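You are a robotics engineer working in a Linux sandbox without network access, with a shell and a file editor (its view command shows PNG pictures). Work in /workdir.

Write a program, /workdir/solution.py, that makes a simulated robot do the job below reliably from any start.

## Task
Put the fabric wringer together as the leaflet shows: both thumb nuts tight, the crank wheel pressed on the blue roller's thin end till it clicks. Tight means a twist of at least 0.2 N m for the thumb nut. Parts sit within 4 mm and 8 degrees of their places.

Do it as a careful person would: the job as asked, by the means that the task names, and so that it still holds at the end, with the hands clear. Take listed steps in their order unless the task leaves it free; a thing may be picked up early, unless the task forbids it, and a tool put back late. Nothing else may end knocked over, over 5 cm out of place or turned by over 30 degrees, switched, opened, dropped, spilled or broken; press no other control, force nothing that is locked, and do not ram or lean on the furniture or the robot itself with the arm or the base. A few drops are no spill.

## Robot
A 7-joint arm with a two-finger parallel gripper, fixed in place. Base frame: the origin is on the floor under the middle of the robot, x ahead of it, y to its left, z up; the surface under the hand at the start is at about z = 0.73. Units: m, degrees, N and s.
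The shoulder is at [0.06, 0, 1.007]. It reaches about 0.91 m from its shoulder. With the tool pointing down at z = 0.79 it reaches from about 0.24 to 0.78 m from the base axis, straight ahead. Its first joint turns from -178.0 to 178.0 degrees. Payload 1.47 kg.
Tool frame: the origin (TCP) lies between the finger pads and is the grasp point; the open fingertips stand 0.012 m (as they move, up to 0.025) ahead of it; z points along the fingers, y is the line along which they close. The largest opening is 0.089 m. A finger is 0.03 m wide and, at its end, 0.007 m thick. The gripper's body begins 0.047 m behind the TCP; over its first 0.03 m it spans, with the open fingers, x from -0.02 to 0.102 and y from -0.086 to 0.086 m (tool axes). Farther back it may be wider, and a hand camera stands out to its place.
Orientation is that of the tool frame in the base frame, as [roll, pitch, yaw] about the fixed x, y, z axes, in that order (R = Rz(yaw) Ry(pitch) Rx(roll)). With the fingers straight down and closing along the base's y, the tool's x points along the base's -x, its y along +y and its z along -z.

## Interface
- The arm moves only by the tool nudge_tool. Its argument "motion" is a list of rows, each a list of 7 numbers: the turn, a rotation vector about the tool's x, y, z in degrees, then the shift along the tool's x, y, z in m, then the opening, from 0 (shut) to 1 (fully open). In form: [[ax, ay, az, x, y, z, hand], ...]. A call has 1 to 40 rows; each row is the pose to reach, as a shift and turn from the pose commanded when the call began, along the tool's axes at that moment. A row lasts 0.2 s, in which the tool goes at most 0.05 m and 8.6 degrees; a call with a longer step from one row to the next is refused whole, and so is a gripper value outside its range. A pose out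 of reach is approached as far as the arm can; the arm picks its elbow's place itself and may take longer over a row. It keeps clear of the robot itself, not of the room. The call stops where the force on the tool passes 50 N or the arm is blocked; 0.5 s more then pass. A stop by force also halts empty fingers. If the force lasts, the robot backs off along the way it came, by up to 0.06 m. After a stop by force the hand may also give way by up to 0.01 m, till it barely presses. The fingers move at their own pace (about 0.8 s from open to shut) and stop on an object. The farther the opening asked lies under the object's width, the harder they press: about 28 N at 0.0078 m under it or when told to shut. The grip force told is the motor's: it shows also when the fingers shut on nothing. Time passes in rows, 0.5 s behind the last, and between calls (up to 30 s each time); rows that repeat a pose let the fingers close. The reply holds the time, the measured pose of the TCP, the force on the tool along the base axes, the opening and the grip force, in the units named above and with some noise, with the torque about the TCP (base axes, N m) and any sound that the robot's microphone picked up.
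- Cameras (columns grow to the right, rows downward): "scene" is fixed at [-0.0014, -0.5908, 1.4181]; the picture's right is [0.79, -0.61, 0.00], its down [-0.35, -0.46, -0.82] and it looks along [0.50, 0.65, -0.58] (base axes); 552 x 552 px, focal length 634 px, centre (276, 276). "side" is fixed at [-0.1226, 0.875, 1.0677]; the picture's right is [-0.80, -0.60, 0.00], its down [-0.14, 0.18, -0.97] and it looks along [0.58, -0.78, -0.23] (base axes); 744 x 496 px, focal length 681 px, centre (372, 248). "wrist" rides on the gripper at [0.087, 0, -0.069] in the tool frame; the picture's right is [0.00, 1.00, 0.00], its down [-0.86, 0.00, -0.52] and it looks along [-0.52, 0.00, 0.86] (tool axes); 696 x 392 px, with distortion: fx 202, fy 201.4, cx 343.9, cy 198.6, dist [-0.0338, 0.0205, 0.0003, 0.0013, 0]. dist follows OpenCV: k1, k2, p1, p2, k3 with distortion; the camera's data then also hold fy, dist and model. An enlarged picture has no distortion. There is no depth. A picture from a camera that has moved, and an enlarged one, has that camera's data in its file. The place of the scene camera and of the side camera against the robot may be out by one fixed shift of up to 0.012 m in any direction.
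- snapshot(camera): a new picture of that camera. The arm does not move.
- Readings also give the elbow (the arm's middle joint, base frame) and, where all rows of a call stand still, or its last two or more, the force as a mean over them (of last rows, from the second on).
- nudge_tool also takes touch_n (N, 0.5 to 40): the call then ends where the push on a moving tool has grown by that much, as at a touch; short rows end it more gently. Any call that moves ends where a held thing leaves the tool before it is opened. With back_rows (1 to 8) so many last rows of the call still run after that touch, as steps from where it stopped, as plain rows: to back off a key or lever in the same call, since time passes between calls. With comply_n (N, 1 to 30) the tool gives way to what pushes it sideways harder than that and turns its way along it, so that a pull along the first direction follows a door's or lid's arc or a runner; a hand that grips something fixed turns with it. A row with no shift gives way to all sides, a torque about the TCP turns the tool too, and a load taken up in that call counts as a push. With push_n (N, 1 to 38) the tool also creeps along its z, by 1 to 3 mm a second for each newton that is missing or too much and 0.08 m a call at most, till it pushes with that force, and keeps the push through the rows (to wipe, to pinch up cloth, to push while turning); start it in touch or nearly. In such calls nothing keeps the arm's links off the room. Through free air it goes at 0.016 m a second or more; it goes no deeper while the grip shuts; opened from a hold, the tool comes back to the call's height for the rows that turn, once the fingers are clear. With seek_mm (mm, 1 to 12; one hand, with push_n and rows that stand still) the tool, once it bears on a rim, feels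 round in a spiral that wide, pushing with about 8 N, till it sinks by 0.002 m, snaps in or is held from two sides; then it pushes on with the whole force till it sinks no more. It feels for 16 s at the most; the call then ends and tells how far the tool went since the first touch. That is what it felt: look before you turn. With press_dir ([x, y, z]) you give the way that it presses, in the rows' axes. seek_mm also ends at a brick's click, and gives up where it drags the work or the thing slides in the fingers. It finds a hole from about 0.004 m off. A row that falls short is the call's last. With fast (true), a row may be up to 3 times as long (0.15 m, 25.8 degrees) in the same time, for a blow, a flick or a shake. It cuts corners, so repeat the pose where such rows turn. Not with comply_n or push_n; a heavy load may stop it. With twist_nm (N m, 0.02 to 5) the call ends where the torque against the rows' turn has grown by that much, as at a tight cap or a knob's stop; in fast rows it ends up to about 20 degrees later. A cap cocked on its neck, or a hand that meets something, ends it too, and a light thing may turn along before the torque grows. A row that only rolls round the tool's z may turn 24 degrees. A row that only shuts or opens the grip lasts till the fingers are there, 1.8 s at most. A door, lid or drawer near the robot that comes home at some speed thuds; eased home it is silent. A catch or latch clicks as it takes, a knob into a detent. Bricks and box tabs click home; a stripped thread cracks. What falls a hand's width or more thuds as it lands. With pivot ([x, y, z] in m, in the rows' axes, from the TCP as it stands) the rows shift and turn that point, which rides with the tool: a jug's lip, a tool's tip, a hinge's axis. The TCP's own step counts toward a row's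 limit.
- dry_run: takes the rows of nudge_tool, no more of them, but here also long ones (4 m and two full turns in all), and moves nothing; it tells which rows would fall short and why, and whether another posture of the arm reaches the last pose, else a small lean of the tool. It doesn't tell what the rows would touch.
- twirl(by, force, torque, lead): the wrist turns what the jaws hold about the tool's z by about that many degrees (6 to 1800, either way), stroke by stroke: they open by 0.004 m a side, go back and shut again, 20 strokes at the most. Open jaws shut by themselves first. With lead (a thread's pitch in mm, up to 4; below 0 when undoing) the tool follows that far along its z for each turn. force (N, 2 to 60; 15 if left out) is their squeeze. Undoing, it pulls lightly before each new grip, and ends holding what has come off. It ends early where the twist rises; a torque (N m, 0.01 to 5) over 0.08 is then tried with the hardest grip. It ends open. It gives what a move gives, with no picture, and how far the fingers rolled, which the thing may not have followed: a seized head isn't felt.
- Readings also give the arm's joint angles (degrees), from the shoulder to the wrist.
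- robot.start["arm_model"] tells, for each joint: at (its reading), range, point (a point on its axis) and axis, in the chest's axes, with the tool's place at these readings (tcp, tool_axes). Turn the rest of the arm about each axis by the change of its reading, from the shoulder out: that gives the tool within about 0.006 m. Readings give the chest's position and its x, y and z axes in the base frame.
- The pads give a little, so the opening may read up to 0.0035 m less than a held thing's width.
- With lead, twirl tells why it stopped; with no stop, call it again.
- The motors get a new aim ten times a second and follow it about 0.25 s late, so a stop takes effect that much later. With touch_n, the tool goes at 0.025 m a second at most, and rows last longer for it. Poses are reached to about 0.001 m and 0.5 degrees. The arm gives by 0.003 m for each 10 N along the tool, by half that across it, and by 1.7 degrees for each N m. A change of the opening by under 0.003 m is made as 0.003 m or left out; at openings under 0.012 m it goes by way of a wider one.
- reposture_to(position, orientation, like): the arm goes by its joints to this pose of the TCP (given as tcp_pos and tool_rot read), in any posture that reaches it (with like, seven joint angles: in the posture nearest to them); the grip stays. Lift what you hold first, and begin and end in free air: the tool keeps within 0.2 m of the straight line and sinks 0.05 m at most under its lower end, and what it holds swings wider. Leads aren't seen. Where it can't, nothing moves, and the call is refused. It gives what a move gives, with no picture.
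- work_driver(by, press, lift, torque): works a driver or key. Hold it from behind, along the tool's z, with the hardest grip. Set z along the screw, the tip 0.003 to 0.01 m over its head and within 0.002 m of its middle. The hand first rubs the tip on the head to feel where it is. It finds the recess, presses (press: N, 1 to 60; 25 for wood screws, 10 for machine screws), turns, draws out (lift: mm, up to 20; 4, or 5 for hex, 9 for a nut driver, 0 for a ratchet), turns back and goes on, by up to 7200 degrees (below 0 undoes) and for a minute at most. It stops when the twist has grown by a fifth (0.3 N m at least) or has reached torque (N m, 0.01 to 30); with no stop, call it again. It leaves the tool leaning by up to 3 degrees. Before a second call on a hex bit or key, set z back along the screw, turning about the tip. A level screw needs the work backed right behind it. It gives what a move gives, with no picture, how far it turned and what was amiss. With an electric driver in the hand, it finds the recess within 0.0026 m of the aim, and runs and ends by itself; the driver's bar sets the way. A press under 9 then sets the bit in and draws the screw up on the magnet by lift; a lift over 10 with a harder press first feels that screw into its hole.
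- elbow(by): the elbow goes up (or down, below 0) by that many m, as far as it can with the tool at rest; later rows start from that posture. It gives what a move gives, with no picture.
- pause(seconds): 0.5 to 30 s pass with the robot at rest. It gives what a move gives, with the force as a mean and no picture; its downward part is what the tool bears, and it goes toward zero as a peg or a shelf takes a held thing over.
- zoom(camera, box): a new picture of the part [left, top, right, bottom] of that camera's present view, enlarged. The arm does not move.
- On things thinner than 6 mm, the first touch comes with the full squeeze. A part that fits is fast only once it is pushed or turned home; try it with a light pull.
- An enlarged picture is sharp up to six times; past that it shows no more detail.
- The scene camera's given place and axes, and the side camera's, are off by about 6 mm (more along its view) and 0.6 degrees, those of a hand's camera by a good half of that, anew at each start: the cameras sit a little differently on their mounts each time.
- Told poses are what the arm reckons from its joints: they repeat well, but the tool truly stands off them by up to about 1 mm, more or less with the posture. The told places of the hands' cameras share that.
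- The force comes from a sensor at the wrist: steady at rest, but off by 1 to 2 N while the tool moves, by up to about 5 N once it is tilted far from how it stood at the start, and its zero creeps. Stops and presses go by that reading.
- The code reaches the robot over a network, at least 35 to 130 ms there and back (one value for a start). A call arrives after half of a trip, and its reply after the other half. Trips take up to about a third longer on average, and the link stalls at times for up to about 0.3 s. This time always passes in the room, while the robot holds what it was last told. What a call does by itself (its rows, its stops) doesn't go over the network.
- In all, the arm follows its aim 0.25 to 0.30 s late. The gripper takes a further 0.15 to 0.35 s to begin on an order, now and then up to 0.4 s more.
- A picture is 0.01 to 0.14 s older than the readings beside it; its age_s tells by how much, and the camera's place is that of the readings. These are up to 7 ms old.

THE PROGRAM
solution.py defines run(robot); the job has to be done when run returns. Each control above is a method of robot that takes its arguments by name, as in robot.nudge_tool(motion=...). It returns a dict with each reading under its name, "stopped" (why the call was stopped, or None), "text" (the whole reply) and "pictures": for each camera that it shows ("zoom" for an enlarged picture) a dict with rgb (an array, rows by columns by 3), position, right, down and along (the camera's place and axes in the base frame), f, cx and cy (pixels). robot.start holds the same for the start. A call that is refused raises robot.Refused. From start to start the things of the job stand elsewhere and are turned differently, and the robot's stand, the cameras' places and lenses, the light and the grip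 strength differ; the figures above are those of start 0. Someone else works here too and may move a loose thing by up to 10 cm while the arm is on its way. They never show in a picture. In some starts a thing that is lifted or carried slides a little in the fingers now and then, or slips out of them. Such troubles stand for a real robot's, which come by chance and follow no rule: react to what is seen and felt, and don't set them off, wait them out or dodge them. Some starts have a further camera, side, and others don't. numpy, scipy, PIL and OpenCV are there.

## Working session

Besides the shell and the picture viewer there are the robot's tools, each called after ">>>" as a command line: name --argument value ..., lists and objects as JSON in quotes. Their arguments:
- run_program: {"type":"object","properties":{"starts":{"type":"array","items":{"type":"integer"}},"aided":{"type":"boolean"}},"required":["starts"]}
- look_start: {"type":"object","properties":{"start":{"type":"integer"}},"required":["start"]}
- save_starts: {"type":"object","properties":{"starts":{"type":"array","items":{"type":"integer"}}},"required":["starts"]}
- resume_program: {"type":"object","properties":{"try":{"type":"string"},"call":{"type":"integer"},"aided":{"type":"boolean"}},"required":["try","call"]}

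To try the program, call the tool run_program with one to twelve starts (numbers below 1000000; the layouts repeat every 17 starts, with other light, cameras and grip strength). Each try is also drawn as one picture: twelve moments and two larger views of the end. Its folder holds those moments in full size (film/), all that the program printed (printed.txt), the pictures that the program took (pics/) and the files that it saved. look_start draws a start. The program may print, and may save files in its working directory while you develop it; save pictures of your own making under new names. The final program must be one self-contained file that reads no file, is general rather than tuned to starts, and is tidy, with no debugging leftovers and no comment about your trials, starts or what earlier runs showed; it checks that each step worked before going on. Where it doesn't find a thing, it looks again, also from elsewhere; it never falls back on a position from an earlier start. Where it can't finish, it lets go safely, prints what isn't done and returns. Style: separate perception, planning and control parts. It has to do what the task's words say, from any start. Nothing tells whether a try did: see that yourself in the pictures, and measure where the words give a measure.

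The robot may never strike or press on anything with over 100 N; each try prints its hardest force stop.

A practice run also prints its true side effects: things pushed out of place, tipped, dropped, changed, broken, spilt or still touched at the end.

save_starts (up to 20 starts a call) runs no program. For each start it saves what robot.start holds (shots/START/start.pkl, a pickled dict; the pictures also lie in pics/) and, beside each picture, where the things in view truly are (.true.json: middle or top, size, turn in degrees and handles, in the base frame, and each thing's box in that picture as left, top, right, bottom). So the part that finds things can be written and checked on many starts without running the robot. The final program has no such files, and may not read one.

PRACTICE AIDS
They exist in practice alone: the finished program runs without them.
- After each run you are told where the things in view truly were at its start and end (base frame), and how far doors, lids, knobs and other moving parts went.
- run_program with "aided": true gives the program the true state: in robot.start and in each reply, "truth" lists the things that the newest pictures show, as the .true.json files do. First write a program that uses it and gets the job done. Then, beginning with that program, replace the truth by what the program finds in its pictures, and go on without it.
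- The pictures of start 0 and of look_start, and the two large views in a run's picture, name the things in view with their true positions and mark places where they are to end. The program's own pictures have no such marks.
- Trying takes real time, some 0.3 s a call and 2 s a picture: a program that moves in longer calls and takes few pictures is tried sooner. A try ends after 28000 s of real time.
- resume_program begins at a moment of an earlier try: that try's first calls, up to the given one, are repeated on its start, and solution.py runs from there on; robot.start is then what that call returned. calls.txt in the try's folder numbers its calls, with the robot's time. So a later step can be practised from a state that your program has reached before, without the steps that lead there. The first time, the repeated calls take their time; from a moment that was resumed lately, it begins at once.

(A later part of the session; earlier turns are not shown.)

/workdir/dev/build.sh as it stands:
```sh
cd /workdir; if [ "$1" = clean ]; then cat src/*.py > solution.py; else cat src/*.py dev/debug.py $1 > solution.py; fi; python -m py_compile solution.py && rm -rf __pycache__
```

>>> run_program --starts '[178,155,160]'

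```text
start 178: the program ran to its end; ended at 263 s after 186 calls; force stops 0; side effects: none; picture: runs/073_start178/film.png
truly, at the start (base frame, m): wringer frame middle [0.421, 0.482, 0.819], turned -41.0 degrees; drip pan middle [0.628, 0.189, 0.747], turned -45.0 degrees; blue drive roller middle [0.221, 0.667, 0.764], turned -135.0 degrees; white roller middle [0.265, 0.725, 0.764], turned -135.0 degrees; top bar middle [0.144, 0.603, 0.745], turned -45.0 degrees; brass bearing middle [0.327, 0.286, 0.748], turned -39.0 degrees; pressure block middle [0.224, 0.387, 0.752], turned -175.0 degrees; red spring middle [0.445, 0.274, 0.749], turned -83.0 degrees; guide rod middle [0.667, 0.271, 0.757], turned 45.0 degrees; brass bearing middle [0.279, 0.425, 0.748], turned -78.0 degrees; pressure block middle [0.288, 0.325, 0.752], turned 17.0 degrees; red spring middle [0.327, 0.407, 0.749], turned -102.0 degrees; guide rod middle [0.701, 0.305, 0.757], turned 45.0 degrees; thumb nut middle [0.371, 0.257, 0.746], turned -5.0 degrees; thumb nut middle [0.492, 0.303, 0.746], turned -126.0 degrees; crank wheel middle [0.585, 0.091, 0.767], turned -45.0 degrees
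truly, at the end (base frame, m): wringer frame middle [0.421, 0.482, 0.819], turned -41.0 degrees; drip pan middle [0.628, 0.189, 0.747], turned -45.0 degrees; blue drive roller middle [0.428, 0.476, 0.791], turned -131.0 degrees; white roller middle [0.265, 0.725, 0.764], turned -135.0 degrees; top bar middle [0.144, 0.603, 0.745], turned -45.0 degrees; brass bearing middle [0.34, 0.55, 0.775], turned -40.0 degrees; pressure block middle [0.224, 0.387, 0.752], turned -175.0 degrees; red spring middle [0.445, 0.274, 0.749], turned -83.0 degrees; guide rod middle [0.667, 0.271, 0.757], turned 45.0 degrees; brass bearing middle [0.501, 0.414, 0.775], turned -38.0 degrees; pressure block middle [0.288, 0.325, 0.752], turned 17.0 degrees; red spring middle [0.327, 0.407, 0.749], turned -102.0 degrees; guide rod middle [0.701, 0.305, 0.757], turned 45.0 degrees; thumb nut middle [0.371, 0.257, 0.746], turned -5.0 degrees; thumb nut middle [0.492, 0.303, 0.746], turned -126.0 degrees; crank wheel middle [0.585, 0.09, 0.767], turned -45.0 degrees
blue roller: it lies the wrong way round
Not fitted: blue roller, white roller, pressure block, pressure block, spring, spring, top bar, thumb nut, thumb nut, guide rod, guide rod, crank wheel
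real 273 cpu 45

start 155: the program ran to its end; ended at 327 s after 210 calls; force stops 0; side effects: none; picture: runs/073_start155/film.png
truly, at the start (base frame, m): wringer frame middle [0.609, 0.076, 0.819], turned -179.0 degrees; drip pan middle [0.588, -0.34, 0.747], turned -91.0 degrees; blue drive roller middle [0.645, 0.285, 0.764], turned 179.0 degrees; white roller middle [0.717, 0.294, 0.764], turned 179.0 degrees; top bar middle [0.545, 0.296, 0.745], turned -91.0 degrees; brass bearing middle [0.45, 0.059, 0.748], turned 42.0 degrees; pressure block middle [0.451, 0.14, 0.752], turned -154.0 degrees; red spring middle [0.577, -0.177, 0.749], turned 109.0 degrees; guide rod middle [0.673, -0.311, 0.757], turned -1.0 degrees; brass bearing middle [0.56, -0.037, 0.748], turned -5.0 degrees; pressure block middle [0.642, -0.102, 0.752], turned 96.0 degrees; red spring middle [0.405, -0.127, 0.74], turned 167.0 degrees; guide rod middle [0.721, -0.311, 0.757], turned -1.0 degrees; thumb nut middle [0.541, -0.09, 0.746], turned 111.0 degrees; thumb nut middle [0.429, 0.002, 0.746], turned -61.0 degrees; crank wheel middle [0.487, -0.379, 0.767], turned -91.0 degrees
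truly, at the end (base frame, m): wringer frame middle [0.609, 0.076, 0.819], turned -179.0 degrees; drip pan middle [0.588, -0.34, 0.747], turned -91.0 degrees; blue drive roller middle [0.6, 0.076, 0.791], turned -90.0 degrees; white roller middle [0.717, 0.294, 0.764], turned 179.0 degrees; top bar middle [0.545, 0.296, 0.745], turned -91.0 degrees; brass bearing middle [0.715, 0.077, 0.775], turned 1.0 degrees; pressure block middle [0.451, 0.14, 0.752], turned -154.0 degrees; red spring middle [0.577, -0.177, 0.749], turned 109.0 degrees; guide rod middle [0.673, -0.311, 0.757], turned -1.0 degrees; brass bearing middle [0.504, 0.076, 0.775], turned -179.0 degrees; pressure block middle [0.642, -0.102, 0.752], turned 96.0 degrees; red spring middle [0.405, -0.127, 0.74], turned 167.0 degrees; guide rod middle [0.721, -0.311, 0.757], turned -1.0 degrees; thumb nut middle [0.541, -0.09, 0.746], turned 111.0 degrees; thumb nut middle [0.429, 0.002, 0.746], turned -61.0 degrees; crank wheel middle [0.487, -0.379, 0.767], turned -91.0 degrees
blue roller: it lies the wrong way round
Not fitted: blue roller, white roller, pressure block, pressure block, spring, spring, top bar, thumb nut, thumb nut, guide rod, guide rod, crank wheel
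real 325 cpu 53

start 160: the program ran to its end; ended at 273 s after 180 calls; force stops 0; side effects: none; picture: runs/073_start160/film.png
truly, at the start (base frame, m): wringer frame middle [0.403, -0.302, 0.819], turned -136.0 degrees; drip pan middle [0.124, -0.489, 0.747], turned -136.0 degrees; blue drive roller middle [0.608, -0.09, 0.764], turned 134.0 degrees; white roller middle [0.665, -0.134, 0.764], turned 134.0 degrees; top bar middle [0.545, -0.011, 0.745], turned -136.0 degrees; brass bearing middle [0.172, -0.23, 0.748], turned 180.0 degrees; pressure block middle [0.317, -0.249, 0.752], turned -104.0 degrees; red spring middle [0.351, -0.012, 0.737], turned -136.0 degrees; guide rod middle [0.205, -0.529, 0.757], turned -46.0 degrees; brass bearing middle [0.275, -0.295, 0.748], turned 144.0 degrees; pressure block middle [0.227, -0.181, 0.752], turned 41.0 degrees; red spring middle [0.385, -0.172, 0.749], turned 128.0 degrees; guide rod middle [0.239, -0.564, 0.757], turned -46.0 degrees; thumb nut middle [0.23, -0.356, 0.746], turned 83.0 degrees; thumb nut middle [0.261, -0.134, 0.746], turned -102.0 degrees; crank wheel middle [0.026, -0.445, 0.767], turned -136.0 degrees
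truly, at the end (base frame, m): wringer frame middle [0.403, -0.302, 0.819], turned -136.0 degrees; drip pan middle [0.124, -0.489, 0.747], turned -136.0 degrees; blue drive roller middle [0.395, -0.31, 0.791], turned 134.0 degrees; white roller middle [0.665, -0.135, 0.764], turned 134.0 degrees; top bar middle [0.545, -0.011, 0.745], turned -136.0 degrees; brass bearing middle [0.478, -0.228, 0.775], turned -137.0 degrees; pressure block middle [0.317, -0.249, 0.752], turned -104.0 degrees; red spring middle [0.351, -0.012, 0.737], turned -136.0 degrees; guide rod middle [0.205, -0.529, 0.757], turned -46.0 degrees; brass bearing middle [0.328, -0.376, 0.775], turned -136.0 degrees; pressure block middle [0.227, -0.181, 0.752], turned 41.0 degrees; red spring middle [0.385, -0.172, 0.749], turned 128.0 degrees; guide rod middle [0.239, -0.564, 0.757], turned -46.0 degrees; thumb nut middle [0.23, -0.356, 0.746], turned 83.0 degrees; thumb nut middle [0.261, -0.134, 0.746], turned -102.0 degrees; crank wheel middle [0.026, -0.445, 0.767], turned -136.0 degrees
blue roller: it lies the wrong way round
Not fitted: blue roller, white roller, pressure block, pressure block, spring, spring, top bar, thumb nut, thumb nut, guide rod, guide rod, crank wheel
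real 266 cpu 40
```

```bash
cd /workdir && grep -h "presence\|reversed\|SETBACK\|  !" runs/073_start*/log.txt | cut -c1-110 | awk '{printf "%s | ", $0} END {print ""}' | cut -c1-2500; bash dev/build.sh clean; awk 'length>100' solution.py | wc -l; python -m pyflakes solution.py 2>/dev/null; md5sum solution.py; cp solution.py dev/solution_074.py; rm -rf dev/src_074; cp -r src dev/src_074
```

```text
126 213s   presence 0.94 | 127 213s   presence 0.14 | 127 213s  reversed False | 159 260s   presence 0.12 | 160 260s   presence 0.48 | 160 260s  reversed True | 160 260s SETBACK it lies the wrong way round ['_f', '_skip', 'fit', 'check'] | 169 267s   presence 0.51 | 170 267s   presence 0.26 | 173 269s   presence 0.28 | 174 269s   presence 0.15 | 174 269s  reversed False | 207 324s   presence 1.0 | 208 324s   presence 0.11 | 208 324s  reversed False | 95 155s   presence 0.76 | 96 155s   presence 0.1 | 96 155s  reversed False | 129 207s   presence 0.19 | 130 207s   presence 0.69 | 130 207s  reversed True | 130 207s SETBACK it lies the wrong way round ['_f', '_skip', 'fit', 'check'] | 139 215s   presence 0.72 | 140 215s   presence 0.17 | 140 215s  reversed False | 173 268s   presence 0.54 | 174 268s   presence 0.25 | 177 270s   presence 0.77 | 178 270s   presence 0.11 | 178 270s  reversed False | 97 146s   presence 0.81 | 98 146s   presence 0.15 | 98 146s  reversed False | 131 196s   presence 0.44 | 132 196s   presence 0.69 | 135 198s   presence 0.15 | 136 198s   presence 0.83 | 136 198s  reversed True | 136 198s SETBACK it lies the wrong way round ['_f', '_skip', 'fit', 'check'] | 145 205s   presence 0.67 | 146 205s   presence 0.74 | 149 207s   presence 0.7 | 150 207s   presence 0.26 | 150 207s  reversed False | 183 261s   presence 0.77 | 184 261s   presence 0.32 | 184 261s  reversed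 False | 
0
97dd264a18c08454ff4a17da8e856c7c  solution.py
```

>>> run_program --starts '[167,168,169,170,171,172,173,174,175,176]'

```text
start 167: the program ran to its end; ended at 1314 s after 622 calls; force stops 0; side effects: none; picture: runs/074_start167/film.png
truly, at the start (base frame, m): wringer frame middle [0.474, 0.442, 0.819], turned -44.0 degrees; drip pan middle [0.668, 0.168, 0.747], turned -44.0 degrees; blue drive roller middle [0.256, 0.641, 0.764], turned -134.0 degrees; white roller middle [0.299, 0.699, 0.764], turned -134.0 degrees; top bar middle [0.179, 0.576, 0.745], turned -44.0 degrees; brass bearing middle [0.239, 0.435, 0.748], turned -81.0 degrees; pressure block middle [0.35, 0.287, 0.752], turned 154.0 degrees; red spring middle [0.547, 0.302, 0.749], turned 76.0 degrees; guide rod middle [0.706, 0.25, 0.757], turned 46.0 degrees; brass bearing middle [0.459, 0.318, 0.748], turned -99.0 degrees; pressure block middle [0.316, 0.44, 0.752], turned -125.0 degrees; red spring middle [0.317, 0.324, 0.749], turned 6.0 degrees; guide rod middle [0.74, 0.284, 0.757], turned 46.0 degrees; thumb nut middle [0.364, 0.216, 0.743], turned 132.0 degrees; thumb nut middle [0.429, 0.178, 0.746], turned 55.0 degrees; crank wheel middle [0.627, 0.069, 0.767], turned -44.0 degrees
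truly, at the end (base frame, m): wringer frame middle [0.474, 0.442, 0.819], turned -44.0 degrees; drip pan middle [0.473, 0.441, 0.76], turned 136.0 degrees; blue drive roller middle [0.481, 0.435, 0.791], turned -134.0 degrees; white roller middle [0.475, 0.441, 0.827], turned -134.0 degrees; top bar middle [0.474, 0.442, 0.879], turned -44.0 degrees; brass bearing middle [0.398, 0.515, 0.775], turned 136.0 degrees; pressure block middle [0.55, 0.369, 0.847], turned 136.0 degrees; red spring middle [0.4, 0.515, 0.862], turned -172.0 degrees; guide rod middle [0.506, 0.474, 0.809], turned 46.0 degrees; brass bearing middle [0.549, 0.369, 0.775], turned -44.0 degrees; pressure block middle [0.399, 0.515, 0.847], turned 136.0 degrees; red spring middle [0.55, 0.369, 0.862], turned 1.0 degrees; guide rod middle [0.442, 0.408, 0.809], turned 46.0 degrees; thumb nut middle [0.387, 0.502, 0.892], turned -176.0 degrees; thumb nut middle [0.562, 0.381, 0.892], turned 45.0 degrees; crank wheel middle [0.581, 0.338, 0.791], turned 46.0 degrees
The wringer is assembled.

start 168: the program ran to its end; ended at 1170 s after 548 calls; force stops 0; side effects: none; picture: runs/074_start168/film.png
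truly, at the start (base frame, m): wringer frame middle [0.402, 0.501, 0.819], turned -45.0 degrees; drip pan middle [0.593, 0.225, 0.747], turned -45.0 degrees; blue drive roller middle [0.186, 0.702, 0.764], turned -135.0 degrees; white roller middle [0.23, 0.76, 0.764], turned -135.0 degrees; top bar middle [0.108, 0.639, 0.745], turned -45.0 degrees; brass bearing middle [0.269, 0.356, 0.748], turned 133.0 degrees; pressure block middle [0.296, 0.32, 0.752], turned 166.0 degrees; red spring middle [0.126, 0.461, 0.749], turned -169.0 degrees; guide rod middle [0.632, 0.306, 0.757], turned 45.0 degrees; brass bearing middle [0.36, 0.26, 0.748], turned -53.0 degrees; pressure block middle [0.269, 0.487, 0.752], turned 128.0 degrees; red spring middle [0.419, 0.319, 0.749], turned 9.0 degrees; guide rod middle [0.665, 0.34, 0.757], turned 45.0 degrees; thumb nut middle [0.313, 0.454, 0.746], turned -58.0 degrees; thumb nut middle [0.486, 0.197, 0.746], turned -45.0 degrees; crank wheel middle [0.55, 0.126, 0.767], turned -45.0 degrees
truly, at the end (base frame, m): wringer frame middle [0.402, 0.501, 0.819], turned -45.0 degrees; drip pan middle [0.401, 0.502, 0.76], turned 135.0 degrees; blue drive roller middle [0.408, 0.494, 0.791], turned -135.0 degrees; white roller middle [0.402, 0.501, 0.827], turned -135.0 degrees; top bar middle [0.402, 0.501, 0.879], turned -45.0 degrees; brass bearing middle [0.328, 0.575, 0.775], turned -45.0 degrees; pressure block middle [0.328, 0.575, 0.847], turned 135.0 degrees; red spring middle [0.328, 0.575, 0.862], turned 150.0 degrees; guide rod middle [0.434, 0.532, 0.809], turned 45.0 degrees; brass bearing middle [0.476, 0.426, 0.775], turned -45.0 degrees; pressure block middle [0.476, 0.426, 0.847], turned -45.0 degrees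; red spring middle [0.476, 0.425, 0.862], turned 29.0 degrees; guide rod middle [0.369, 0.469, 0.809], turned 45.0 degrees; thumb nut middle [0.315, 0.563, 0.892], turned 142.0 degrees; thumb nut middle [0.488, 0.439, 0.892], turned -35.0 degrees; crank wheel middle [0.506, 0.395, 0.791], turned -135.0 degrees
pressure block: the fingers didn't close on the part
pressure block: it isn't where it was seen
The wringer is assembled.

start 169: the program ran to its end; ended at 1192 s after 565 calls; force stops 0; side effects: none; picture: runs/074_start169/film.png
truly, at the start (base frame, m): wringer frame middle [0.464, 0.313, 0.819], turned -46.0 degrees; drip pan middle [0.652, 0.035, 0.747], turned -46.0 degrees; blue drive roller middle [0.251, 0.517, 0.764], turned -136.0 degrees; white roller middle [0.295, 0.575, 0.764], turned -136.0 degrees; top bar middle [0.172, 0.455, 0.745], turned -46.0 degrees; brass bearing middle [0.219, 0.264, 0.748], turned 54.0 degrees; pressure block middle [0.421, 0.066, 0.752], turned -129.0 degrees; red spring middle [0.318, 0.312, 0.749], turned -164.0 degrees; guide rod middle [0.692, 0.116, 0.757], turned 44.0 degrees; brass bearing middle [0.379, 0.108, 0.748], turned 56.0 degrees; pressure block middle [0.26, 0.304, 0.752], turned 61.0 degrees; red spring middle [0.462, 0.168, 0.749], turned 22.0 degrees; guide rod middle [0.726, 0.15, 0.757], turned 44.0 degrees; thumb nut middle [0.558, 0.188, 0.746], turned -149.0 degrees; thumb nut middle [0.321, 0.127, 0.742], turned 90.0 degrees; crank wheel middle [0.608, -0.063, 0.767], turned -46.0 degrees
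truly, at the end (base frame, m): wringer frame middle [0.464, 0.313, 0.819], turned -46.0 degrees; drip pan middle [0.464, 0.313, 0.76], turned -46.0 degrees; blue drive roller middle [0.469, 0.306, 0.791], turned -136.0 degrees; white roller middle [0.464, 0.313, 0.827], turned 44.0 degrees; top bar middle [0.465, 0.314, 0.879], turned 134.0 degrees; brass bearing middle [0.537, 0.238, 0.775], turned -46.0 degrees; pressure block middle [0.537, 0.239, 0.847], turned -46.0 degrees; red spring middle [0.39, 0.388, 0.862], turned 155.0 degrees; guide rod middle [0.496, 0.344, 0.809], turned 44.0 degrees; brass bearing middle [0.39, 0.388, 0.775], turned 134.0 degrees; pressure block middle [0.39, 0.388, 0.847], turned 134.0 degrees; red spring middle [0.538, 0.239, 0.862], turned 59.0 degrees; guide rod middle [0.432, 0.281, 0.809], turned 44.0 degrees; thumb nut middle [0.55, 0.25, 0.892], turned -117.0 degrees; thumb nut middle [0.378, 0.376, 0.892], turned -20.0 degrees; crank wheel middle [0.567, 0.207, 0.791], turned 44.0 degrees
The wringer is assembled.

start 170: the program ran to its end; ended at 1260 s after 553 calls; force stops 0; side effects: none; picture: runs/074_start170/film.png
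truly, at the start (base frame, m): wringer frame middle [0.499, 0.102, 0.819], turned -90.0 degrees; drip pan middle [0.438, -0.228, 0.747], turned -90.0 degrees; blue drive roller middle [0.489, 0.397, 0.764], turned 180.0 degrees; white roller middle [0.561, 0.407, 0.764], turned 180.0 degrees; top bar middle [0.389, 0.407, 0.745], turned -90.0 degrees; brass bearing middle [0.404, 0.214, 0.748], turned -45.0 degrees; pressure block middle [0.28, 0.197, 0.752], turned 60.0 degrees; red spring middle [0.292, 0.11, 0.749], turned -168.0 degrees; guide rod middle [0.523, -0.198, 0.757], turned 0.0 degrees; brass bearing middle [0.297, 0.074, 0.748], turned -68.0 degrees; pressure block middle [0.393, 0.116, 0.752], turned -91.0 degrees; red spring middle [0.482, -0.05, 0.749], turned -165.0 degrees; guide rod middle [0.571, -0.198, 0.757], turned 0.0 degrees; thumb nut middle [0.408, -0.019, 0.746], turned -84.0 degrees; thumb nut middle [0.343, -0.172, 0.746], turned -90.0 degrees; crank wheel middle [0.295, -0.039, 0.767], turned -177.0 degrees
truly, at the end (base frame, m): wringer frame middle [0.499, 0.102, 0.819], turned -90.0 degrees; drip pan middle [0.498, 0.103, 0.76], turned 90.0 degrees; blue drive roller middle [0.499, 0.093, 0.791], turned -180.0 degrees; white roller middle [0.498, 0.102, 0.827], turned -180.0 degrees; top bar middle [0.499, 0.103, 0.879], turned -90.0 degrees; brass bearing middle [0.499, -0.002, 0.775], turned -90.0 degrees; pressure block middle [0.499, -0.002, 0.847], turned 90.0 degrees; red spring middle [0.499, -0.002, 0.862], turned 163.0 degrees; guide rod middle [0.545, 0.103, 0.809], turned 180.0 degrees; brass bearing middle [0.499, 0.208, 0.775], turned -90.0 degrees; pressure block middle [0.499, 0.208, 0.847], turned 90.0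 degrees; red spring middle [0.5, 0.208, 0.862], turned -48.0 degrees; guide rod middle [0.453, 0.102, 0.809], turned 0.0 degrees; thumb nut middle [0.481, 0.207, 0.892], turned 64.0 degrees; thumb nut middle [0.516, -0.003, 0.892], turned -151.0 degrees; crank wheel middle [0.499, -0.047, 0.791], turned 0.0 degrees
The wringer is assembled.

start 171: the program ran to its end; ended at 4253 s after 1179 calls; force stops 1, the hardest at 89 N; side effects: none; picture: runs/074_start171/film.png
truly, at the start (base frame, m): wringer frame middle [0.437, 0.465, 0.819], turned -45.0 degrees; drip pan middle [0.628, 0.189, 0.747], turned -45.0 degrees; blue drive roller middle [0.221, 0.667, 0.764], turned -135.0 degrees; white roller middle [0.265, 0.725, 0.764], turned -135.0 degrees; top bar middle [0.144, 0.603, 0.745], turned -45.0 degrees; brass bearing middle [0.351, 0.33, 0.748], turned -163.0 degrees; pressure block middle [0.261, 0.483, 0.752], turned -38.0 degrees; red spring middle [0.342, 0.419, 0.749], turned 141.0 degrees; guide rod middle [0.667, 0.271, 0.757], turned 45.0 degrees; brass bearing middle [0.264, 0.346, 0.748], turned 5.0 degrees; pressure block middle [0.45, 0.301, 0.752], turned -148.0 degrees; red spring middle [0.391, 0.375, 0.749], turned 88.0 degrees; guide rod middle [0.701, 0.305, 0.757], turned 45.0 degrees; thumb nut middle [0.343, 0.252, 0.746], turned -48.0 degrees; thumb nut middle [0.421, 0.247, 0.746], turned 165.0 degrees; crank wheel middle [0.585, 0.091, 0.767], turned -45.0 degrees
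truly, at the end (base frame, m): wringer frame middle [0.437, 0.466, 0.819], turned -45.0 degrees; drip pan middle [0.438, 0.466, 0.76], turned 135.0 degrees; blue drive roller middle [0.443, 0.458, 0.791], turned -135.0 degrees; white roller middle [0.438, 0.466, 0.827], turned -135.0 degrees; top bar middle [0.437, 0.466, 0.879], turned -46.0 degrees; brass bearing middle [0.51, 0.391, 0.775], turned 134.0 degrees; pressure block middle [0.51, 0.391, 0.847], turned -46.0 degrees; red spring middle [0.362, 0.54, 0.862], turned 79.0 degrees; guide rod middle [0.667, 0.271, 0.757], turned 45.0 degrees; brass bearing middle [0.362, 0.54, 0.775], turned -45.0 degrees; pressure block middle [0.363, 0.541, 0.847], turned 135.0 degrees; red spring middle [0.509, 0.391, 0.862], turned 30.0 degrees; guide rod middle [0.701, 0.305, 0.757], turned 45.0 degrees; thumb nut middle [0.35, 0.529, 0.892], turned 18.0 degrees; thumb nut middle [0.523, 0.403, 0.892], turned 161.0 degrees; crank wheel middle [0.586, 0.09, 0.767], turned -45.0 degrees
thumb nut: the part left the fingers
thumb nut: it doesn't come tight
thumb nut: it doesn't come tight
thumb nut: it doesn't come tight
thumb nut: it doesn't come tight
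thumb nut: it doesn't come tight
thumb nut: it doesn't come tight
thumb nut: it doesn't come tight
thumb nut: it doesn't come tight
Not fitted: thumb nut, guide rod, guide rod, crank wheel

start 172: the program ran to its end; ended at 1216 s after 783 calls; force stops 0; side effects: wr spring2 on the floor; picture: runs/074_start172/film.png
truly, at the start (base frame, m): wringer frame middle [0.61, 0.076, 0.819], turned -179.0 degrees; drip pan middle [0.587, -0.34, 0.747], turned -91.0 degrees; blue drive roller middle [0.645, 0.284, 0.764], turned 179.0 degrees; white roller middle [0.717, 0.293, 0.764], turned 179.0 degrees; top bar middle [0.545, 0.296, 0.745], turned -91.0 degrees; brass bearing middle [0.45, 0.059, 0.748], turned 42.0 degrees; pressure block middle [0.451, 0.14, 0.752], turned -154.0 degrees; red spring middle [0.576, -0.177, 0.749], turned 109.0 degrees; guide rod middle [0.673, -0.311, 0.757], turned -1.0 degrees; brass bearing middle [0.56, -0.038, 0.748], turned -5.0 degrees; pressure block middle [0.642, -0.103, 0.752], turned 96.0 degrees; red spring middle [0.405, -0.127, 0.74], turned 167.0 degrees; guide rod middle [0.721, -0.312, 0.757], turned -1.0 degrees; thumb nut middle [0.54, -0.09, 0.746], turned 111.0 degrees; thumb nut middle [0.429, 0.002, 0.746], turned -61.0 degrees; crank wheel middle [0.487, -0.379, 0.767], turned -91.0 degrees
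truly, at the end (base frame, m): wringer frame middle [0.61, 0.076, 0.819], turned -180.0 degrees; drip pan middle [0.608, 0.077, 0.76], turned 0.0 degrees; blue drive roller middle [0.599, 0.075, 0.791], turned 90.0 degrees; white roller middle [0.608, 0.076, 0.827], turned 90.0 degrees; top bar middle [0.545, 0.296, 0.745], turned -91.0 degrees; brass bearing middle [0.715, 0.076, 0.775], turned 0.0 degrees; pressure block middle [0.714, 0.077, 0.847], turned -180.0 degrees; red spring middle [0.504, 0.076, 0.862], turned -136.0 degrees; guide rod middle [0.673, -0.311, 0.757], turned -1.0 degrees; brass bearing middle [0.504, 0.074, 0.775], turned -180.0 degrees; pressure block middle [0.504, 0.076, 0.847], turned -180.0 degrees; red spring middle [0.354, -0.015, 0.007], turned -105.0 degrees; guide rod middle [0.721, -0.312, 0.757], turned -1.0 degrees; thumb nut middle [0.541, -0.09, 0.746], turned 111.0 degrees; thumb nut middle [0.429, 0.002, 0.746], turned -61.0 degrees; crank wheel middle [0.487, -0.379, 0.767], turned -91.0 degrees
bearing: the fingers didn't close on the part
bearing: it isn't where it was seen
bearing: the part left the fingers
pressure block: it has slid in the fingers
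spring: the part left the fingers
spring: it is nowhere to be seen
spring: it is nowhere to be seen
spring: it is nowhere to be seen
spring: it is nowhere to be seen
spring: it isn't in its place
spring: it is nowhere to be seen
spring: it is nowhere to be seen
spring: it is nowhere to be seen
spring: it is nowhere to be seen
Not fitted: spring, top bar, thumb nut, thumb nut, guide rod, guide rod, crank wheel

start 173: the program ran to its end; ended at 1165 s after 552 calls; force stops 0; side effects: none; picture: runs/074_start173/film.png
truly, at the start (base frame, m): wringer frame middle [0.437, 0.465, 0.819], turned -45.0 degrees; drip pan middle [0.628, 0.189, 0.747], turned -45.0 degrees; blue drive roller middle [0.221, 0.667, 0.764], turned -135.0 degrees; white roller middle [0.265, 0.725, 0.764], turned -135.0 degrees; top bar middle [0.144, 0.603, 0.745], turned -45.0 degrees; brass bearing middle [0.322, 0.276, 0.748], turned 129.0 degrees; pressure block middle [0.39, 0.204, 0.752], turned 25.0 degrees; red spring middle [0.243, 0.424, 0.749], turned -4.0 degrees; guide rod middle [0.667, 0.271, 0.757], turned 45.0 degrees; brass bearing middle [0.277, 0.338, 0.748], turned 147.0 degrees; pressure block middle [0.32, 0.364, 0.752], turned -51.0 degrees; red spring middle [0.442, 0.315, 0.749], turned -128.0 degrees; guide rod middle [0.701, 0.305, 0.757], turned 45.0 degrees; thumb nut middle [0.535, 0.325, 0.746], turned -50.0 degrees; thumb nut middle [0.521, 0.162, 0.746], turned -45.0 degrees; crank wheel middle [0.585, 0.091, 0.767], turned -45.0 degrees
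truly, at the end (base frame, m): wringer frame middle [0.437, 0.465, 0.819], turned -45.0 degrees; drip pan middle [0.437, 0.466, 0.76], turned 135.0 degrees; blue drive roller middle [0.443, 0.459, 0.791], turned -135.0 degrees; white roller middle [0.437, 0.465, 0.827], turned -135.0 degrees; top bar middle [0.437, 0.465, 0.879], turned -45.0 degrees; brass bearing middle [0.363, 0.54, 0.775], turned 135.0 degrees; pressure block middle [0.511, 0.392, 0.847], turned -45.0 degrees; red spring middle [0.362, 0.54, 0.862], turned -30.0 degrees; guide rod middle [0.469, 0.497, 0.809], turned 45.0 degrees; brass bearing middle [0.51, 0.391, 0.775], turned 135.0 degrees; pressure block middle [0.362, 0.54, 0.847], turned -45.0 degrees; red spring middle [0.512, 0.392, 0.862], turned -90.0 degrees; guide rod middle [0.405, 0.433, 0.809], turned 45.0 degrees; thumb nut middle [0.35, 0.527, 0.892], turned 23.0 degrees; thumb nut middle [0.524, 0.403, 0.892], turned -39.0 degrees; crank wheel middle [0.542, 0.36, 0.791], turned -135.0 degrees
pressure block: the fingers didn't close on the part
pressure block: it isn't where it was seen
The wringer is assembled.

start 174: the program ran to its end; ended at 1174 s after 538 calls; force stops 0; side effects: none; picture: runs/074_start174/film.png
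truly, at the start (base frame, m): wringer frame middle [0.485, 0.43, 0.819], turned -46.0 degrees; drip pan middle [0.67, 0.151, 0.747], turned -46.0 degrees; blue drive roller middle [0.273, 0.636, 0.764], turned -136.0 degrees; white roller middle [0.318, 0.693, 0.764], turned -136.0 degrees; top bar middle [0.194, 0.574, 0.745], turned -46.0 degrees; brass bearing middle [0.409, 0.375, 0.748], turned -96.0 degrees; pressure block middle [0.413, 0.183, 0.752], turned 32.0 degrees; red spring middle [0.271, 0.358, 0.749], turned 29.0 degrees; guide rod middle [0.711, 0.232, 0.757], turned 44.0 degrees; brass bearing middle [0.262, 0.426, 0.748], turned 163.0 degrees; pressure block middle [0.421, 0.323, 0.752], turned -38.0 degrees; red spring middle [0.375, 0.256, 0.749], turned 40.0 degrees; guide rod middle [0.745, 0.265, 0.757], turned 44.0 degrees; thumb nut middle [0.449, 0.211, 0.746], turned 82.0 degrees; thumb nut middle [0.464, 0.28, 0.746], turned -124.0 degrees; crank wheel middle [0.626, 0.053, 0.767], turned -46.0 degrees
truly, at the end (base frame, m): wringer frame middle [0.485, 0.43, 0.819], turned -46.0 degrees; drip pan middle [0.486, 0.431, 0.76], turned 134.0 degrees; blue drive roller middle [0.49, 0.424, 0.791], turned -136.0 degrees; white roller middle [0.485, 0.431, 0.827], turned -136.0 degrees; top bar middle [0.484, 0.431, 0.879], turned -46.0 degrees; brass bearing middle [0.411, 0.506, 0.775], turned 134.0 degrees; pressure block middle [0.412, 0.506, 0.847], turned 134.0 degrees; red spring middle [0.557, 0.355, 0.862], turned 12.0 degrees; guide rod middle [0.517, 0.462, 0.809], turned 44.0 degrees; brass bearing middle [0.557, 0.355, 0.775], turned 134.0 degrees; pressure block middle [0.557, 0.355, 0.847], turned -46.0 degrees;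 red spring middle [0.411, 0.506, 0.862], turned 45.0 degrees; guide rod middle [0.452, 0.4, 0.809], turned 44.0 degrees; thumb nut middle [0.399, 0.494, 0.892], turned 77.0 degrees; thumb nut middle [0.57, 0.367, 0.892], turned -92.0 degrees; crank wheel middle [0.587, 0.323, 0.791], turned -136.0 degrees
The wringer is assembled.

start 175: the program ran to its end; ended at 1160 s after 543 calls; force stops 0; side effects: none; picture: runs/074_start175/film.png
truly, at the start (base frame, m): wringer frame middle [0.488, -0.03, 0.819], turned -90.0 degrees; drip pan middle [0.428, -0.36, 0.747], turned -90.0 degrees; blue drive roller middle [0.478, 0.265, 0.764], turned -180.0 degrees; white roller middle [0.55, 0.275, 0.764], turned -180.0 degrees; top bar middle [0.378, 0.275, 0.745], turned -90.0 degrees; brass bearing middle [0.278, 0.068, 0.748], turned 123.0 degrees; pressure block middle [0.273, -0.161, 0.752], turned -105.0 degrees; red spring middle [0.281, 0.0, 0.749], turned 75.0 degrees; guide rod middle [0.513, -0.33, 0.757], turned 0.0 degrees; brass bearing middle [0.336, 0.041, 0.748], turned 101.0 degrees; pressure block middle [0.383, 0.062, 0.752], turned 172.0 degrees; red spring middle [0.366, 0.105, 0.749], turned 17.0 degrees; guide rod middle [0.561, -0.33, 0.757], turned 0.0 degrees; thumb nut middle [0.267, -0.081, 0.746], turned -122.0 degrees; thumb nut middle [0.373, -0.132, 0.746], turned 55.0 degrees; crank wheel middle [0.328, -0.4, 0.767], turned -90.0 degrees
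truly, at the end (base frame, m): wringer frame middle [0.488, -0.03, 0.819], turned -90.0 degrees; drip pan middle [0.488, -0.031, 0.76], turned -90.0 degrees; blue drive roller middle [0.488, -0.038, 0.791], turned -180.0 degrees; white roller middle [0.489, -0.029, 0.827], turned 0.0 degrees; top bar middle [0.489, -0.029, 0.879], turned 90.0 degrees; brass bearing middle [0.489, 0.076, 0.775], turned 90.0 degrees; pressure block middle [0.488, -0.135, 0.847], turned -90.0 degrees; red spring middle [0.487, 0.075, 0.862], turned 75.0 degrees; guide rod middle [0.534, -0.03, 0.809], turned -180.0 degrees; brass bearing middle [0.488, -0.134, 0.775], turned 90.0 degrees; pressure block middle [0.488, 0.075, 0.847], turned -90.0 degrees; red spring middle [0.487, -0.135, 0.862], turned -6.0 degrees; guide rod middle [0.443, -0.031, 0.809], turned 0.0 degrees; thumb nut middle [0.471, 0.075, 0.892], turned -102.0 degrees; thumb nut middle [0.506, -0.135, 0.892], turned 37.0 degrees; crank wheel middle [0.488, -0.178, 0.791], turned 0.0 degrees
The wringer is assembled.

start 176: the program ran to its end; ended at 1131 s after 552 calls; force stops 0; side effects: none; picture: runs/074_start176/film.png
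truly, at the start (base frame, m): wringer frame middle [0.543, -0.154, 0.819], turned -89.0 degrees; drip pan middle [0.486, -0.484, 0.747], turned -89.0 degrees; blue drive roller middle [0.53, 0.141, 0.764], turned -179.0 degrees; white roller middle [0.602, 0.152, 0.764], turned -179.0 degrees; top bar middle [0.43, 0.15, 0.745], turned -89.0 degrees; brass bearing middle [0.427, -0.19, 0.748], turned 89.0 degrees; pressure block middle [0.439, -0.126, 0.752], turned 39.0 degrees; red spring middle [0.393, -0.067, 0.749], turned -129.0 degrees; guide rod middle [0.571, -0.453, 0.757], turned 1.0 degrees; brass bearing middle [0.332, -0.007, 0.748], turned -7.0 degrees; pressure block middle [0.427, -0.289, 0.752], turned 140.0 degrees; red spring middle [0.352, -0.283, 0.749], turned 28.0 degrees; guide rod middle [0.619, -0.453, 0.757], turned 1.0 degrees; thumb nut middle [0.323, -0.206, 0.746], turned 52.0 degrees; thumb nut middle [0.416, -0.239, 0.746], turned 6.0 degrees; crank wheel middle [0.386, -0.525, 0.767], turned -89.0 degrees
truly, at the end (base frame, m): wringer frame middle [0.543, -0.154, 0.819], turned -89.0 degrees; drip pan middle [0.543, -0.153, 0.76], turned -90.0 degrees; blue drive roller middle [0.542, -0.163, 0.791], turned -179.0 degrees; white roller middle [0.544, -0.154, 0.827], turned 1.0 degrees; top bar middle [0.543, -0.154, 0.879], turned 91.0 degrees; brass bearing middle [0.541, -0.048, 0.775], turned 91.0 degrees; pressure block middle [0.543, -0.258, 0.847], turned 91.0 degrees; red spring middle [0.541, -0.048, 0.862], turned -119.0 degrees; guide rod middle [0.589, -0.154, 0.809], turned -180.0 degrees; brass bearing middle [0.543, -0.258, 0.775], turned -90.0 degrees; pressure block middle [0.541, -0.048, 0.847], turned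 91.0 degrees; red spring middle [0.543, -0.258, 0.862], turned 75.0 degrees; guide rod middle [0.497, -0.154, 0.809], turned 1.0 degrees; thumb nut middle [0.561, -0.258, 0.892], turned 39.0 degrees; thumb nut middle [0.524, -0.049, 0.892], turned 29.0 degrees; crank wheel middle [0.543, -0.303, 0.791], turned -179.0 degrees
pressure block: it has slid in the fingers
top bar: the part left the fingers
The wringer is assembled.
```

```bash
cd /workdir && md5sum solution.py dev/solution_074.py && cat src/50_arm.py && grep -n "twirl" runs/074_start171/calls.txt | head -30 | tr '\n' ';' && echo && grep -v "nudge_tool$\|zoom$\|dry_run$\|twirl$" runs/074_start171/calls.txt | head -30
```

```text
97dd264a18c08454ff4a17da8e856c7c  solution.py
97dd264a18c08454ff4a17da8e856c7c  dev/solution_074.py


# ======================================================================================
# Control
# ======================================================================================

class Setback(Exception):
    """A step went wrong in a way that a fresh look and another try may mend."""


class Dropped(Setback):
    """The part has left the fingers."""

    def __init__(self):
        super().__init__("the part left the fingers")


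class Arm:
    """Moves the tool by poses in the base frame and keeps the latest readings."""

    GIVE = 0.3 * MM

    def __init__(self, robot):
        self.robot, self.clicked = robot, False
        self._read(robot.start)
        self.aim = self.tool
        self.opening = self.width

    def _read(self, reply):
        rotation = Rotation.from_euler("xyz", reply["tool_rot"], degrees=True).as_matrix()
        self.tool = pose(reply["tcp_pos"], rotation)
        self.joints = np.array(reply["joint angles"])
        self.force = np.array(reply.get("mean force") or reply["ft_force"])
        self.torque = np.array(reply["wrist_torque"])
        self.width = reply["grip_width"]
        self.text = reply["text"]
        heard = [line for line in self.text.splitlines() if line.startswith("heard")]
        self.clicked |= any("snap" in line or "click" in line for line in heard)

    def _rows(self, poses):
        """The poses as rows of a motion, whose turns run on past half a turn."""
        rows, turned, opening = [], np.zeros(3), min(1, self.opening / FULL_OPENING)
        for step in (inverse(self.aim) @ p for p in poses):
            short = rotation_vector(step[:3, :3])
            turned = min(short, short - 360 * unit(short), key=lambda v: np.linalg.norm(v - turned))
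            rows.append([*turned.tolist(), *step[:3, 3].tolist(), opening])
        return rows

    def _track(self, expected):
        """Keeps the commanded pose in step with the measured one, past the arm's small scatter."""
        shift = self.tool[:3, 3] - expected[:3, 3]
        lean = rotation_vector(self.tool[:3, :3] @ expected[:3, :3].T)
        slack = 0.8 * MM + 0.3 * MM * np.linalg.norm(self.force)
        shift -= np.clip(shift, -slack, slack)
        lean -= np.clip(lean, -0.5, 0.5)
        rotation = turn(lean, np.linalg.norm(lean)) @ expected[:3, :3]
        self.aim = pose(expected[:3, 3] + shift, rotation)

    def follow(self, waypoints, stride=0.04, swing=8.0, hold=0, **options):
        """Goes through the poses.  Returns whether a touch or a block has stopped it."""
        poses = between([self.aim, *waypoints], stride, swing)[1:]
        poses += poses[-1:] * hold
        while poses:
            count = 1
            while count < min(40, len(poses)) and gap_between(self.aim, poses[count])[1] < 165:
                count += 1
            batch, poses = poses[:count], poses[count:]
            reply = self.robot.nudge_tool(motion=self._rows(batch), **options)
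            self._read(reply)
            why = reply["stopped"] or ""
            if "as much as was asked" in why:
                self._track(self._nearest_on([self.aim, *batch]))
                return True
            if why or "out of reach" in self.text:
                self._halt(why)
                return True
            self._track(batch[-1])
        return False

    def _halt(self, why):
        """Takes the arm's pose as its aim after a call that has ended early."""
        self.aim = self.tool
        if "left the tool" in why:
            raise Dropped

    def _nearest_on(self, poses):
        fine = between(poses, 0.2 * MM, 0.3)
        places = np.array([p[:3, 3] + 0.03 * p[:3, 0] for p in fine])
        here = self.tool[:3, 3] + 0.03 * self.tool[:3, 0]
        return fine[np.linalg.norm(places - here, axis=1).argmin()]

    def move(self, *waypoints, **options):
        """A move through free air, which nothing ought to stop."""
        if self.follow(waypoints, **options):
            raise Setback("the arm stopped short")

    def feel(self, target, newtons, stride=0.005):
        """A slow move that ends at a touch.  Returns whether it touched."""
        return self.follow([target], stride=stride, touch_n=newtons)

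    def push(self, direction, newtons, seek=0):
        """Presses on with a steady force, and gives way to the sides or feels round for a hole."""
        before, manner = self.force, {"seek_mm": seek / MM} if seek else {"comply_n": 1}
        reply = self.robot.nudge_tool(motion=self._rows([self.aim] * 4), push_n=newtons,
                                      press_dir=(direction @ self.aim[:3, :3]).tolist(), **manner)
        self._read(reply)
        self._halt(reply["stopped"] or "")
        pressing = max(0, (before - self.force) @ direction)
        self.aim = shifted(self.tool, self.GIVE * pressing * direction)

    def rub(self, offsets, newtons):
        """Slides the fingertips through level offsets while they press down with a steady force."""
        start, stride = self.aim, 1.5 * MM
        waypoints = [start, *(shifted(start, offset) for offset in offsets)]
        while len(poses := [start] * 6 + between(waypoints, stride, 1)) > 40:
            stride *= 1.2
        self._read(self.robot.nudge_tool(motion=self._rows(poses), push_n=newtons))
        self.aim = self.tool

    def true_up(self):
        """Takes out most of the small miss between the commanded pose and the measured one."""
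        miss = np.clip(self.aim[:3, 3] - self.tool[:3, 3], -MM, MM)
        self.follow([shifted(self.aim, 0.7 * miss)])

    def set_opening(self, opening):
        self.opening = max(0.0, opening)
        self.follow([self.aim])

    def reaches(self, waypoints):
        """Whether the arm, from its present posture, gets through the poses."""
        stride, swing = 0.05, 12.0
        while len(poses := between([self.aim, *waypoints], stride, swing)[1:]) > 40:
            stride, swing, waypoints = stride * 1.3, swing * 1.3, waypoints[::-2][::-1]
        return "every row is in reach" in self.robot.dry_run(motion=self._rows(poses))["text"]

    def reposture(self, target, joints):
        """Goes to a pose by way of the joints.  Returns whether there was a way."""
        angles = Rotation.from_matrix(target[:3, :3]).as_euler("xyz", degrees=True)
        try:
            reply = self.robot.reposture_to(position=target[:3, 3].tolist(),
                                            orientation=angles.tolist(), like=joints.tolist())
        except self.robot.Refused:
            return False
        self._read(reply)
        self._track(target)
        if reply["stopped"]:
            self._halt(reply["stopped"])
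            raise Setback("the arm stopped short")
        return True

    def rest(self):
        """Stands still for a moment, for a steady reading of the force."""
        self._read(self.robot.pause(seconds=0.5))

    def twirl(self, degrees, pitch, torque=None):
        """Screws what is between the fingers.  Returns how far, and if the torque was reached."""
        limit = {"torque": torque} if torque else {}
        reply = self.robot.twirl(by=float(np.clip(degrees, -1800, 1800)), lead=pitch / MM, **limit)
        self._read(reply)
        self.aim, self.opening = self.tool, self.width
        return abs(reply["fingers rolled"]), "rose to the torque" in (reply["stopped"] or "")
399:399 676.0 s twirl;401:401 739.5 s twirl;403:403 776.6 s twirl;453:453 899.6 s twirl;455:455 960.2 s twirl;457:457 1021.3 s twirl;459:459 1082.8 s twirl;461:461 1144.0 s twirl;553:553 1337.2 s twirl;555:555 1398.4 s twirl;557:557 1460.8 s twirl;559:559 1522.7 s twirl;561:561 1584.5 s twirl;653:653 1777.5 s twirl;655:655 1838.5 s twirl;657:657 1900.3 s twirl;659:659 1971.6 s twirl;661:661 1977.8 s twirl;753:753 2170.4 s twirl;755:755 2230.8 s twirl;757:757 2293.5 s twirl;759:759 2354.5 s twirl;761:761 2416.5 s twirl;853:853 2612.0 s twirl;855:855 2672.8 s twirl;857:857 2733.8 s twirl;859:859 2795.2 s twirl;861:861 2856.5 s twirl;953:953 3049.1 s twirl;955:955 3110.1 s twirl;
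1 3.6 s reposture_to
```

View /workdir/runs/074_start171/film.png

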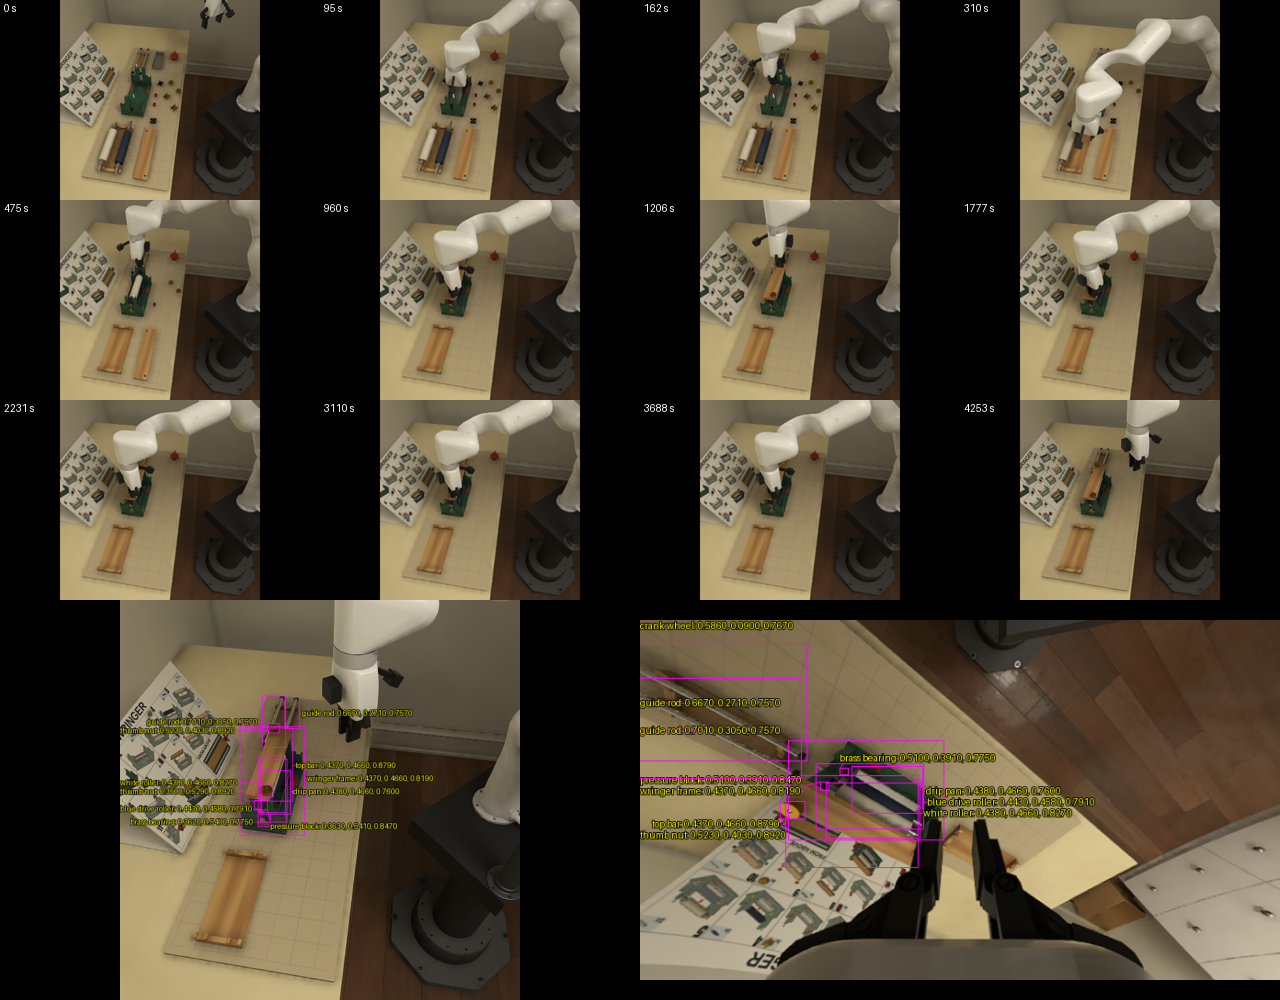

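```bash
cd /workdir && printf 'def run(robot):\n    robot.pause(seconds=0.5)\n' > solution.py
```

```text
(no output)
```

>>> resume_program --try "074_start171" --call 1

```text
start 171: the program ran to its end; ended at 5 s after 1 calls; force stops 0; side effects: none; picture: runs/075_start171/film.png
truly, at the start (base frame, m): wringer frame middle [0.437, 0.465, 0.819], turned -45.0 degrees; drip pan middle [0.628, 0.189, 0.747], turned -45.0 degrees; blue drive roller middle [0.221, 0.667, 0.764], turned -135.0 degrees; white roller middle [0.265, 0.725, 0.764], turned -135.0 degrees; top bar middle [0.144, 0.603, 0.745], turned -45.0 degrees; brass bearing middle [0.351, 0.33, 0.748], turned -163.0 degrees; pressure block middle [0.261, 0.483, 0.752], turned -38.0 degrees; red spring middle [0.342, 0.419, 0.749], turned 141.0 degrees; guide rod middle [0.667, 0.271, 0.757], turned 45.0 degrees; brass bearing middle [0.264, 0.346, 0.748], turned 5.0 degrees; pressure block middle [0.45, 0.301, 0.752], turned -148.0 degrees; red spring middle [0.391, 0.375, 0.749], turned 88.0 degrees; guide rod middle [0.701, 0.305, 0.757], turned 45.0 degrees; thumb nut middle [0.343, 0.252, 0.746], turned -48.0 degrees; thumb nut middle [0.421, 0.247, 0.746], turned 165.0 degrees; crank wheel middle [0.585, 0.091, 0.767], turned -45.0 degrees
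truly, at the end (base frame, m): wringer frame middle [0.437, 0.465, 0.819], turned -45.0 degrees; drip pan middle [0.628, 0.189, 0.747], turned -45.0 degrees; blue drive roller middle [0.221, 0.667, 0.764], turned -135.0 degrees; white roller middle [0.265, 0.725, 0.764], turned -135.0 degrees; top bar middle [0.144, 0.603, 0.745], turned -45.0 degrees; brass bearing middle [0.351, 0.33, 0.748], turned -163.0 degrees; pressure block middle [0.261, 0.483, 0.752], turned -38.0 degrees; red spring middle [0.342, 0.419, 0.749], turned 141.0 degrees; guide rod middle [0.667, 0.271, 0.757], turned 45.0 degrees; brass bearing middle [0.264, 0.346, 0.748], turned 5.0 degrees; pressure block middle [0.45, 0.301, 0.752], turned -148.0 degrees; red spring middle [0.391, 0.375, 0.749], turned 88.0 degrees; guide rod middle [0.701, 0.305, 0.757], turned 45.0 degrees; thumb nut middle [0.343, 0.252, 0.746], turned -48.0 degrees; thumb nut middle [0.421, 0.247, 0.746], turned 165.0 degrees; crank wheel middle [0.585, 0.091, 0.767], turned -45.0 degrees
```

```bash
cd /workdir && cp dev/solution_074.py solution.py && md5sum solution.py
```

```text
97dd264a18c08454ff4a17da8e856c7c  solution.py
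```

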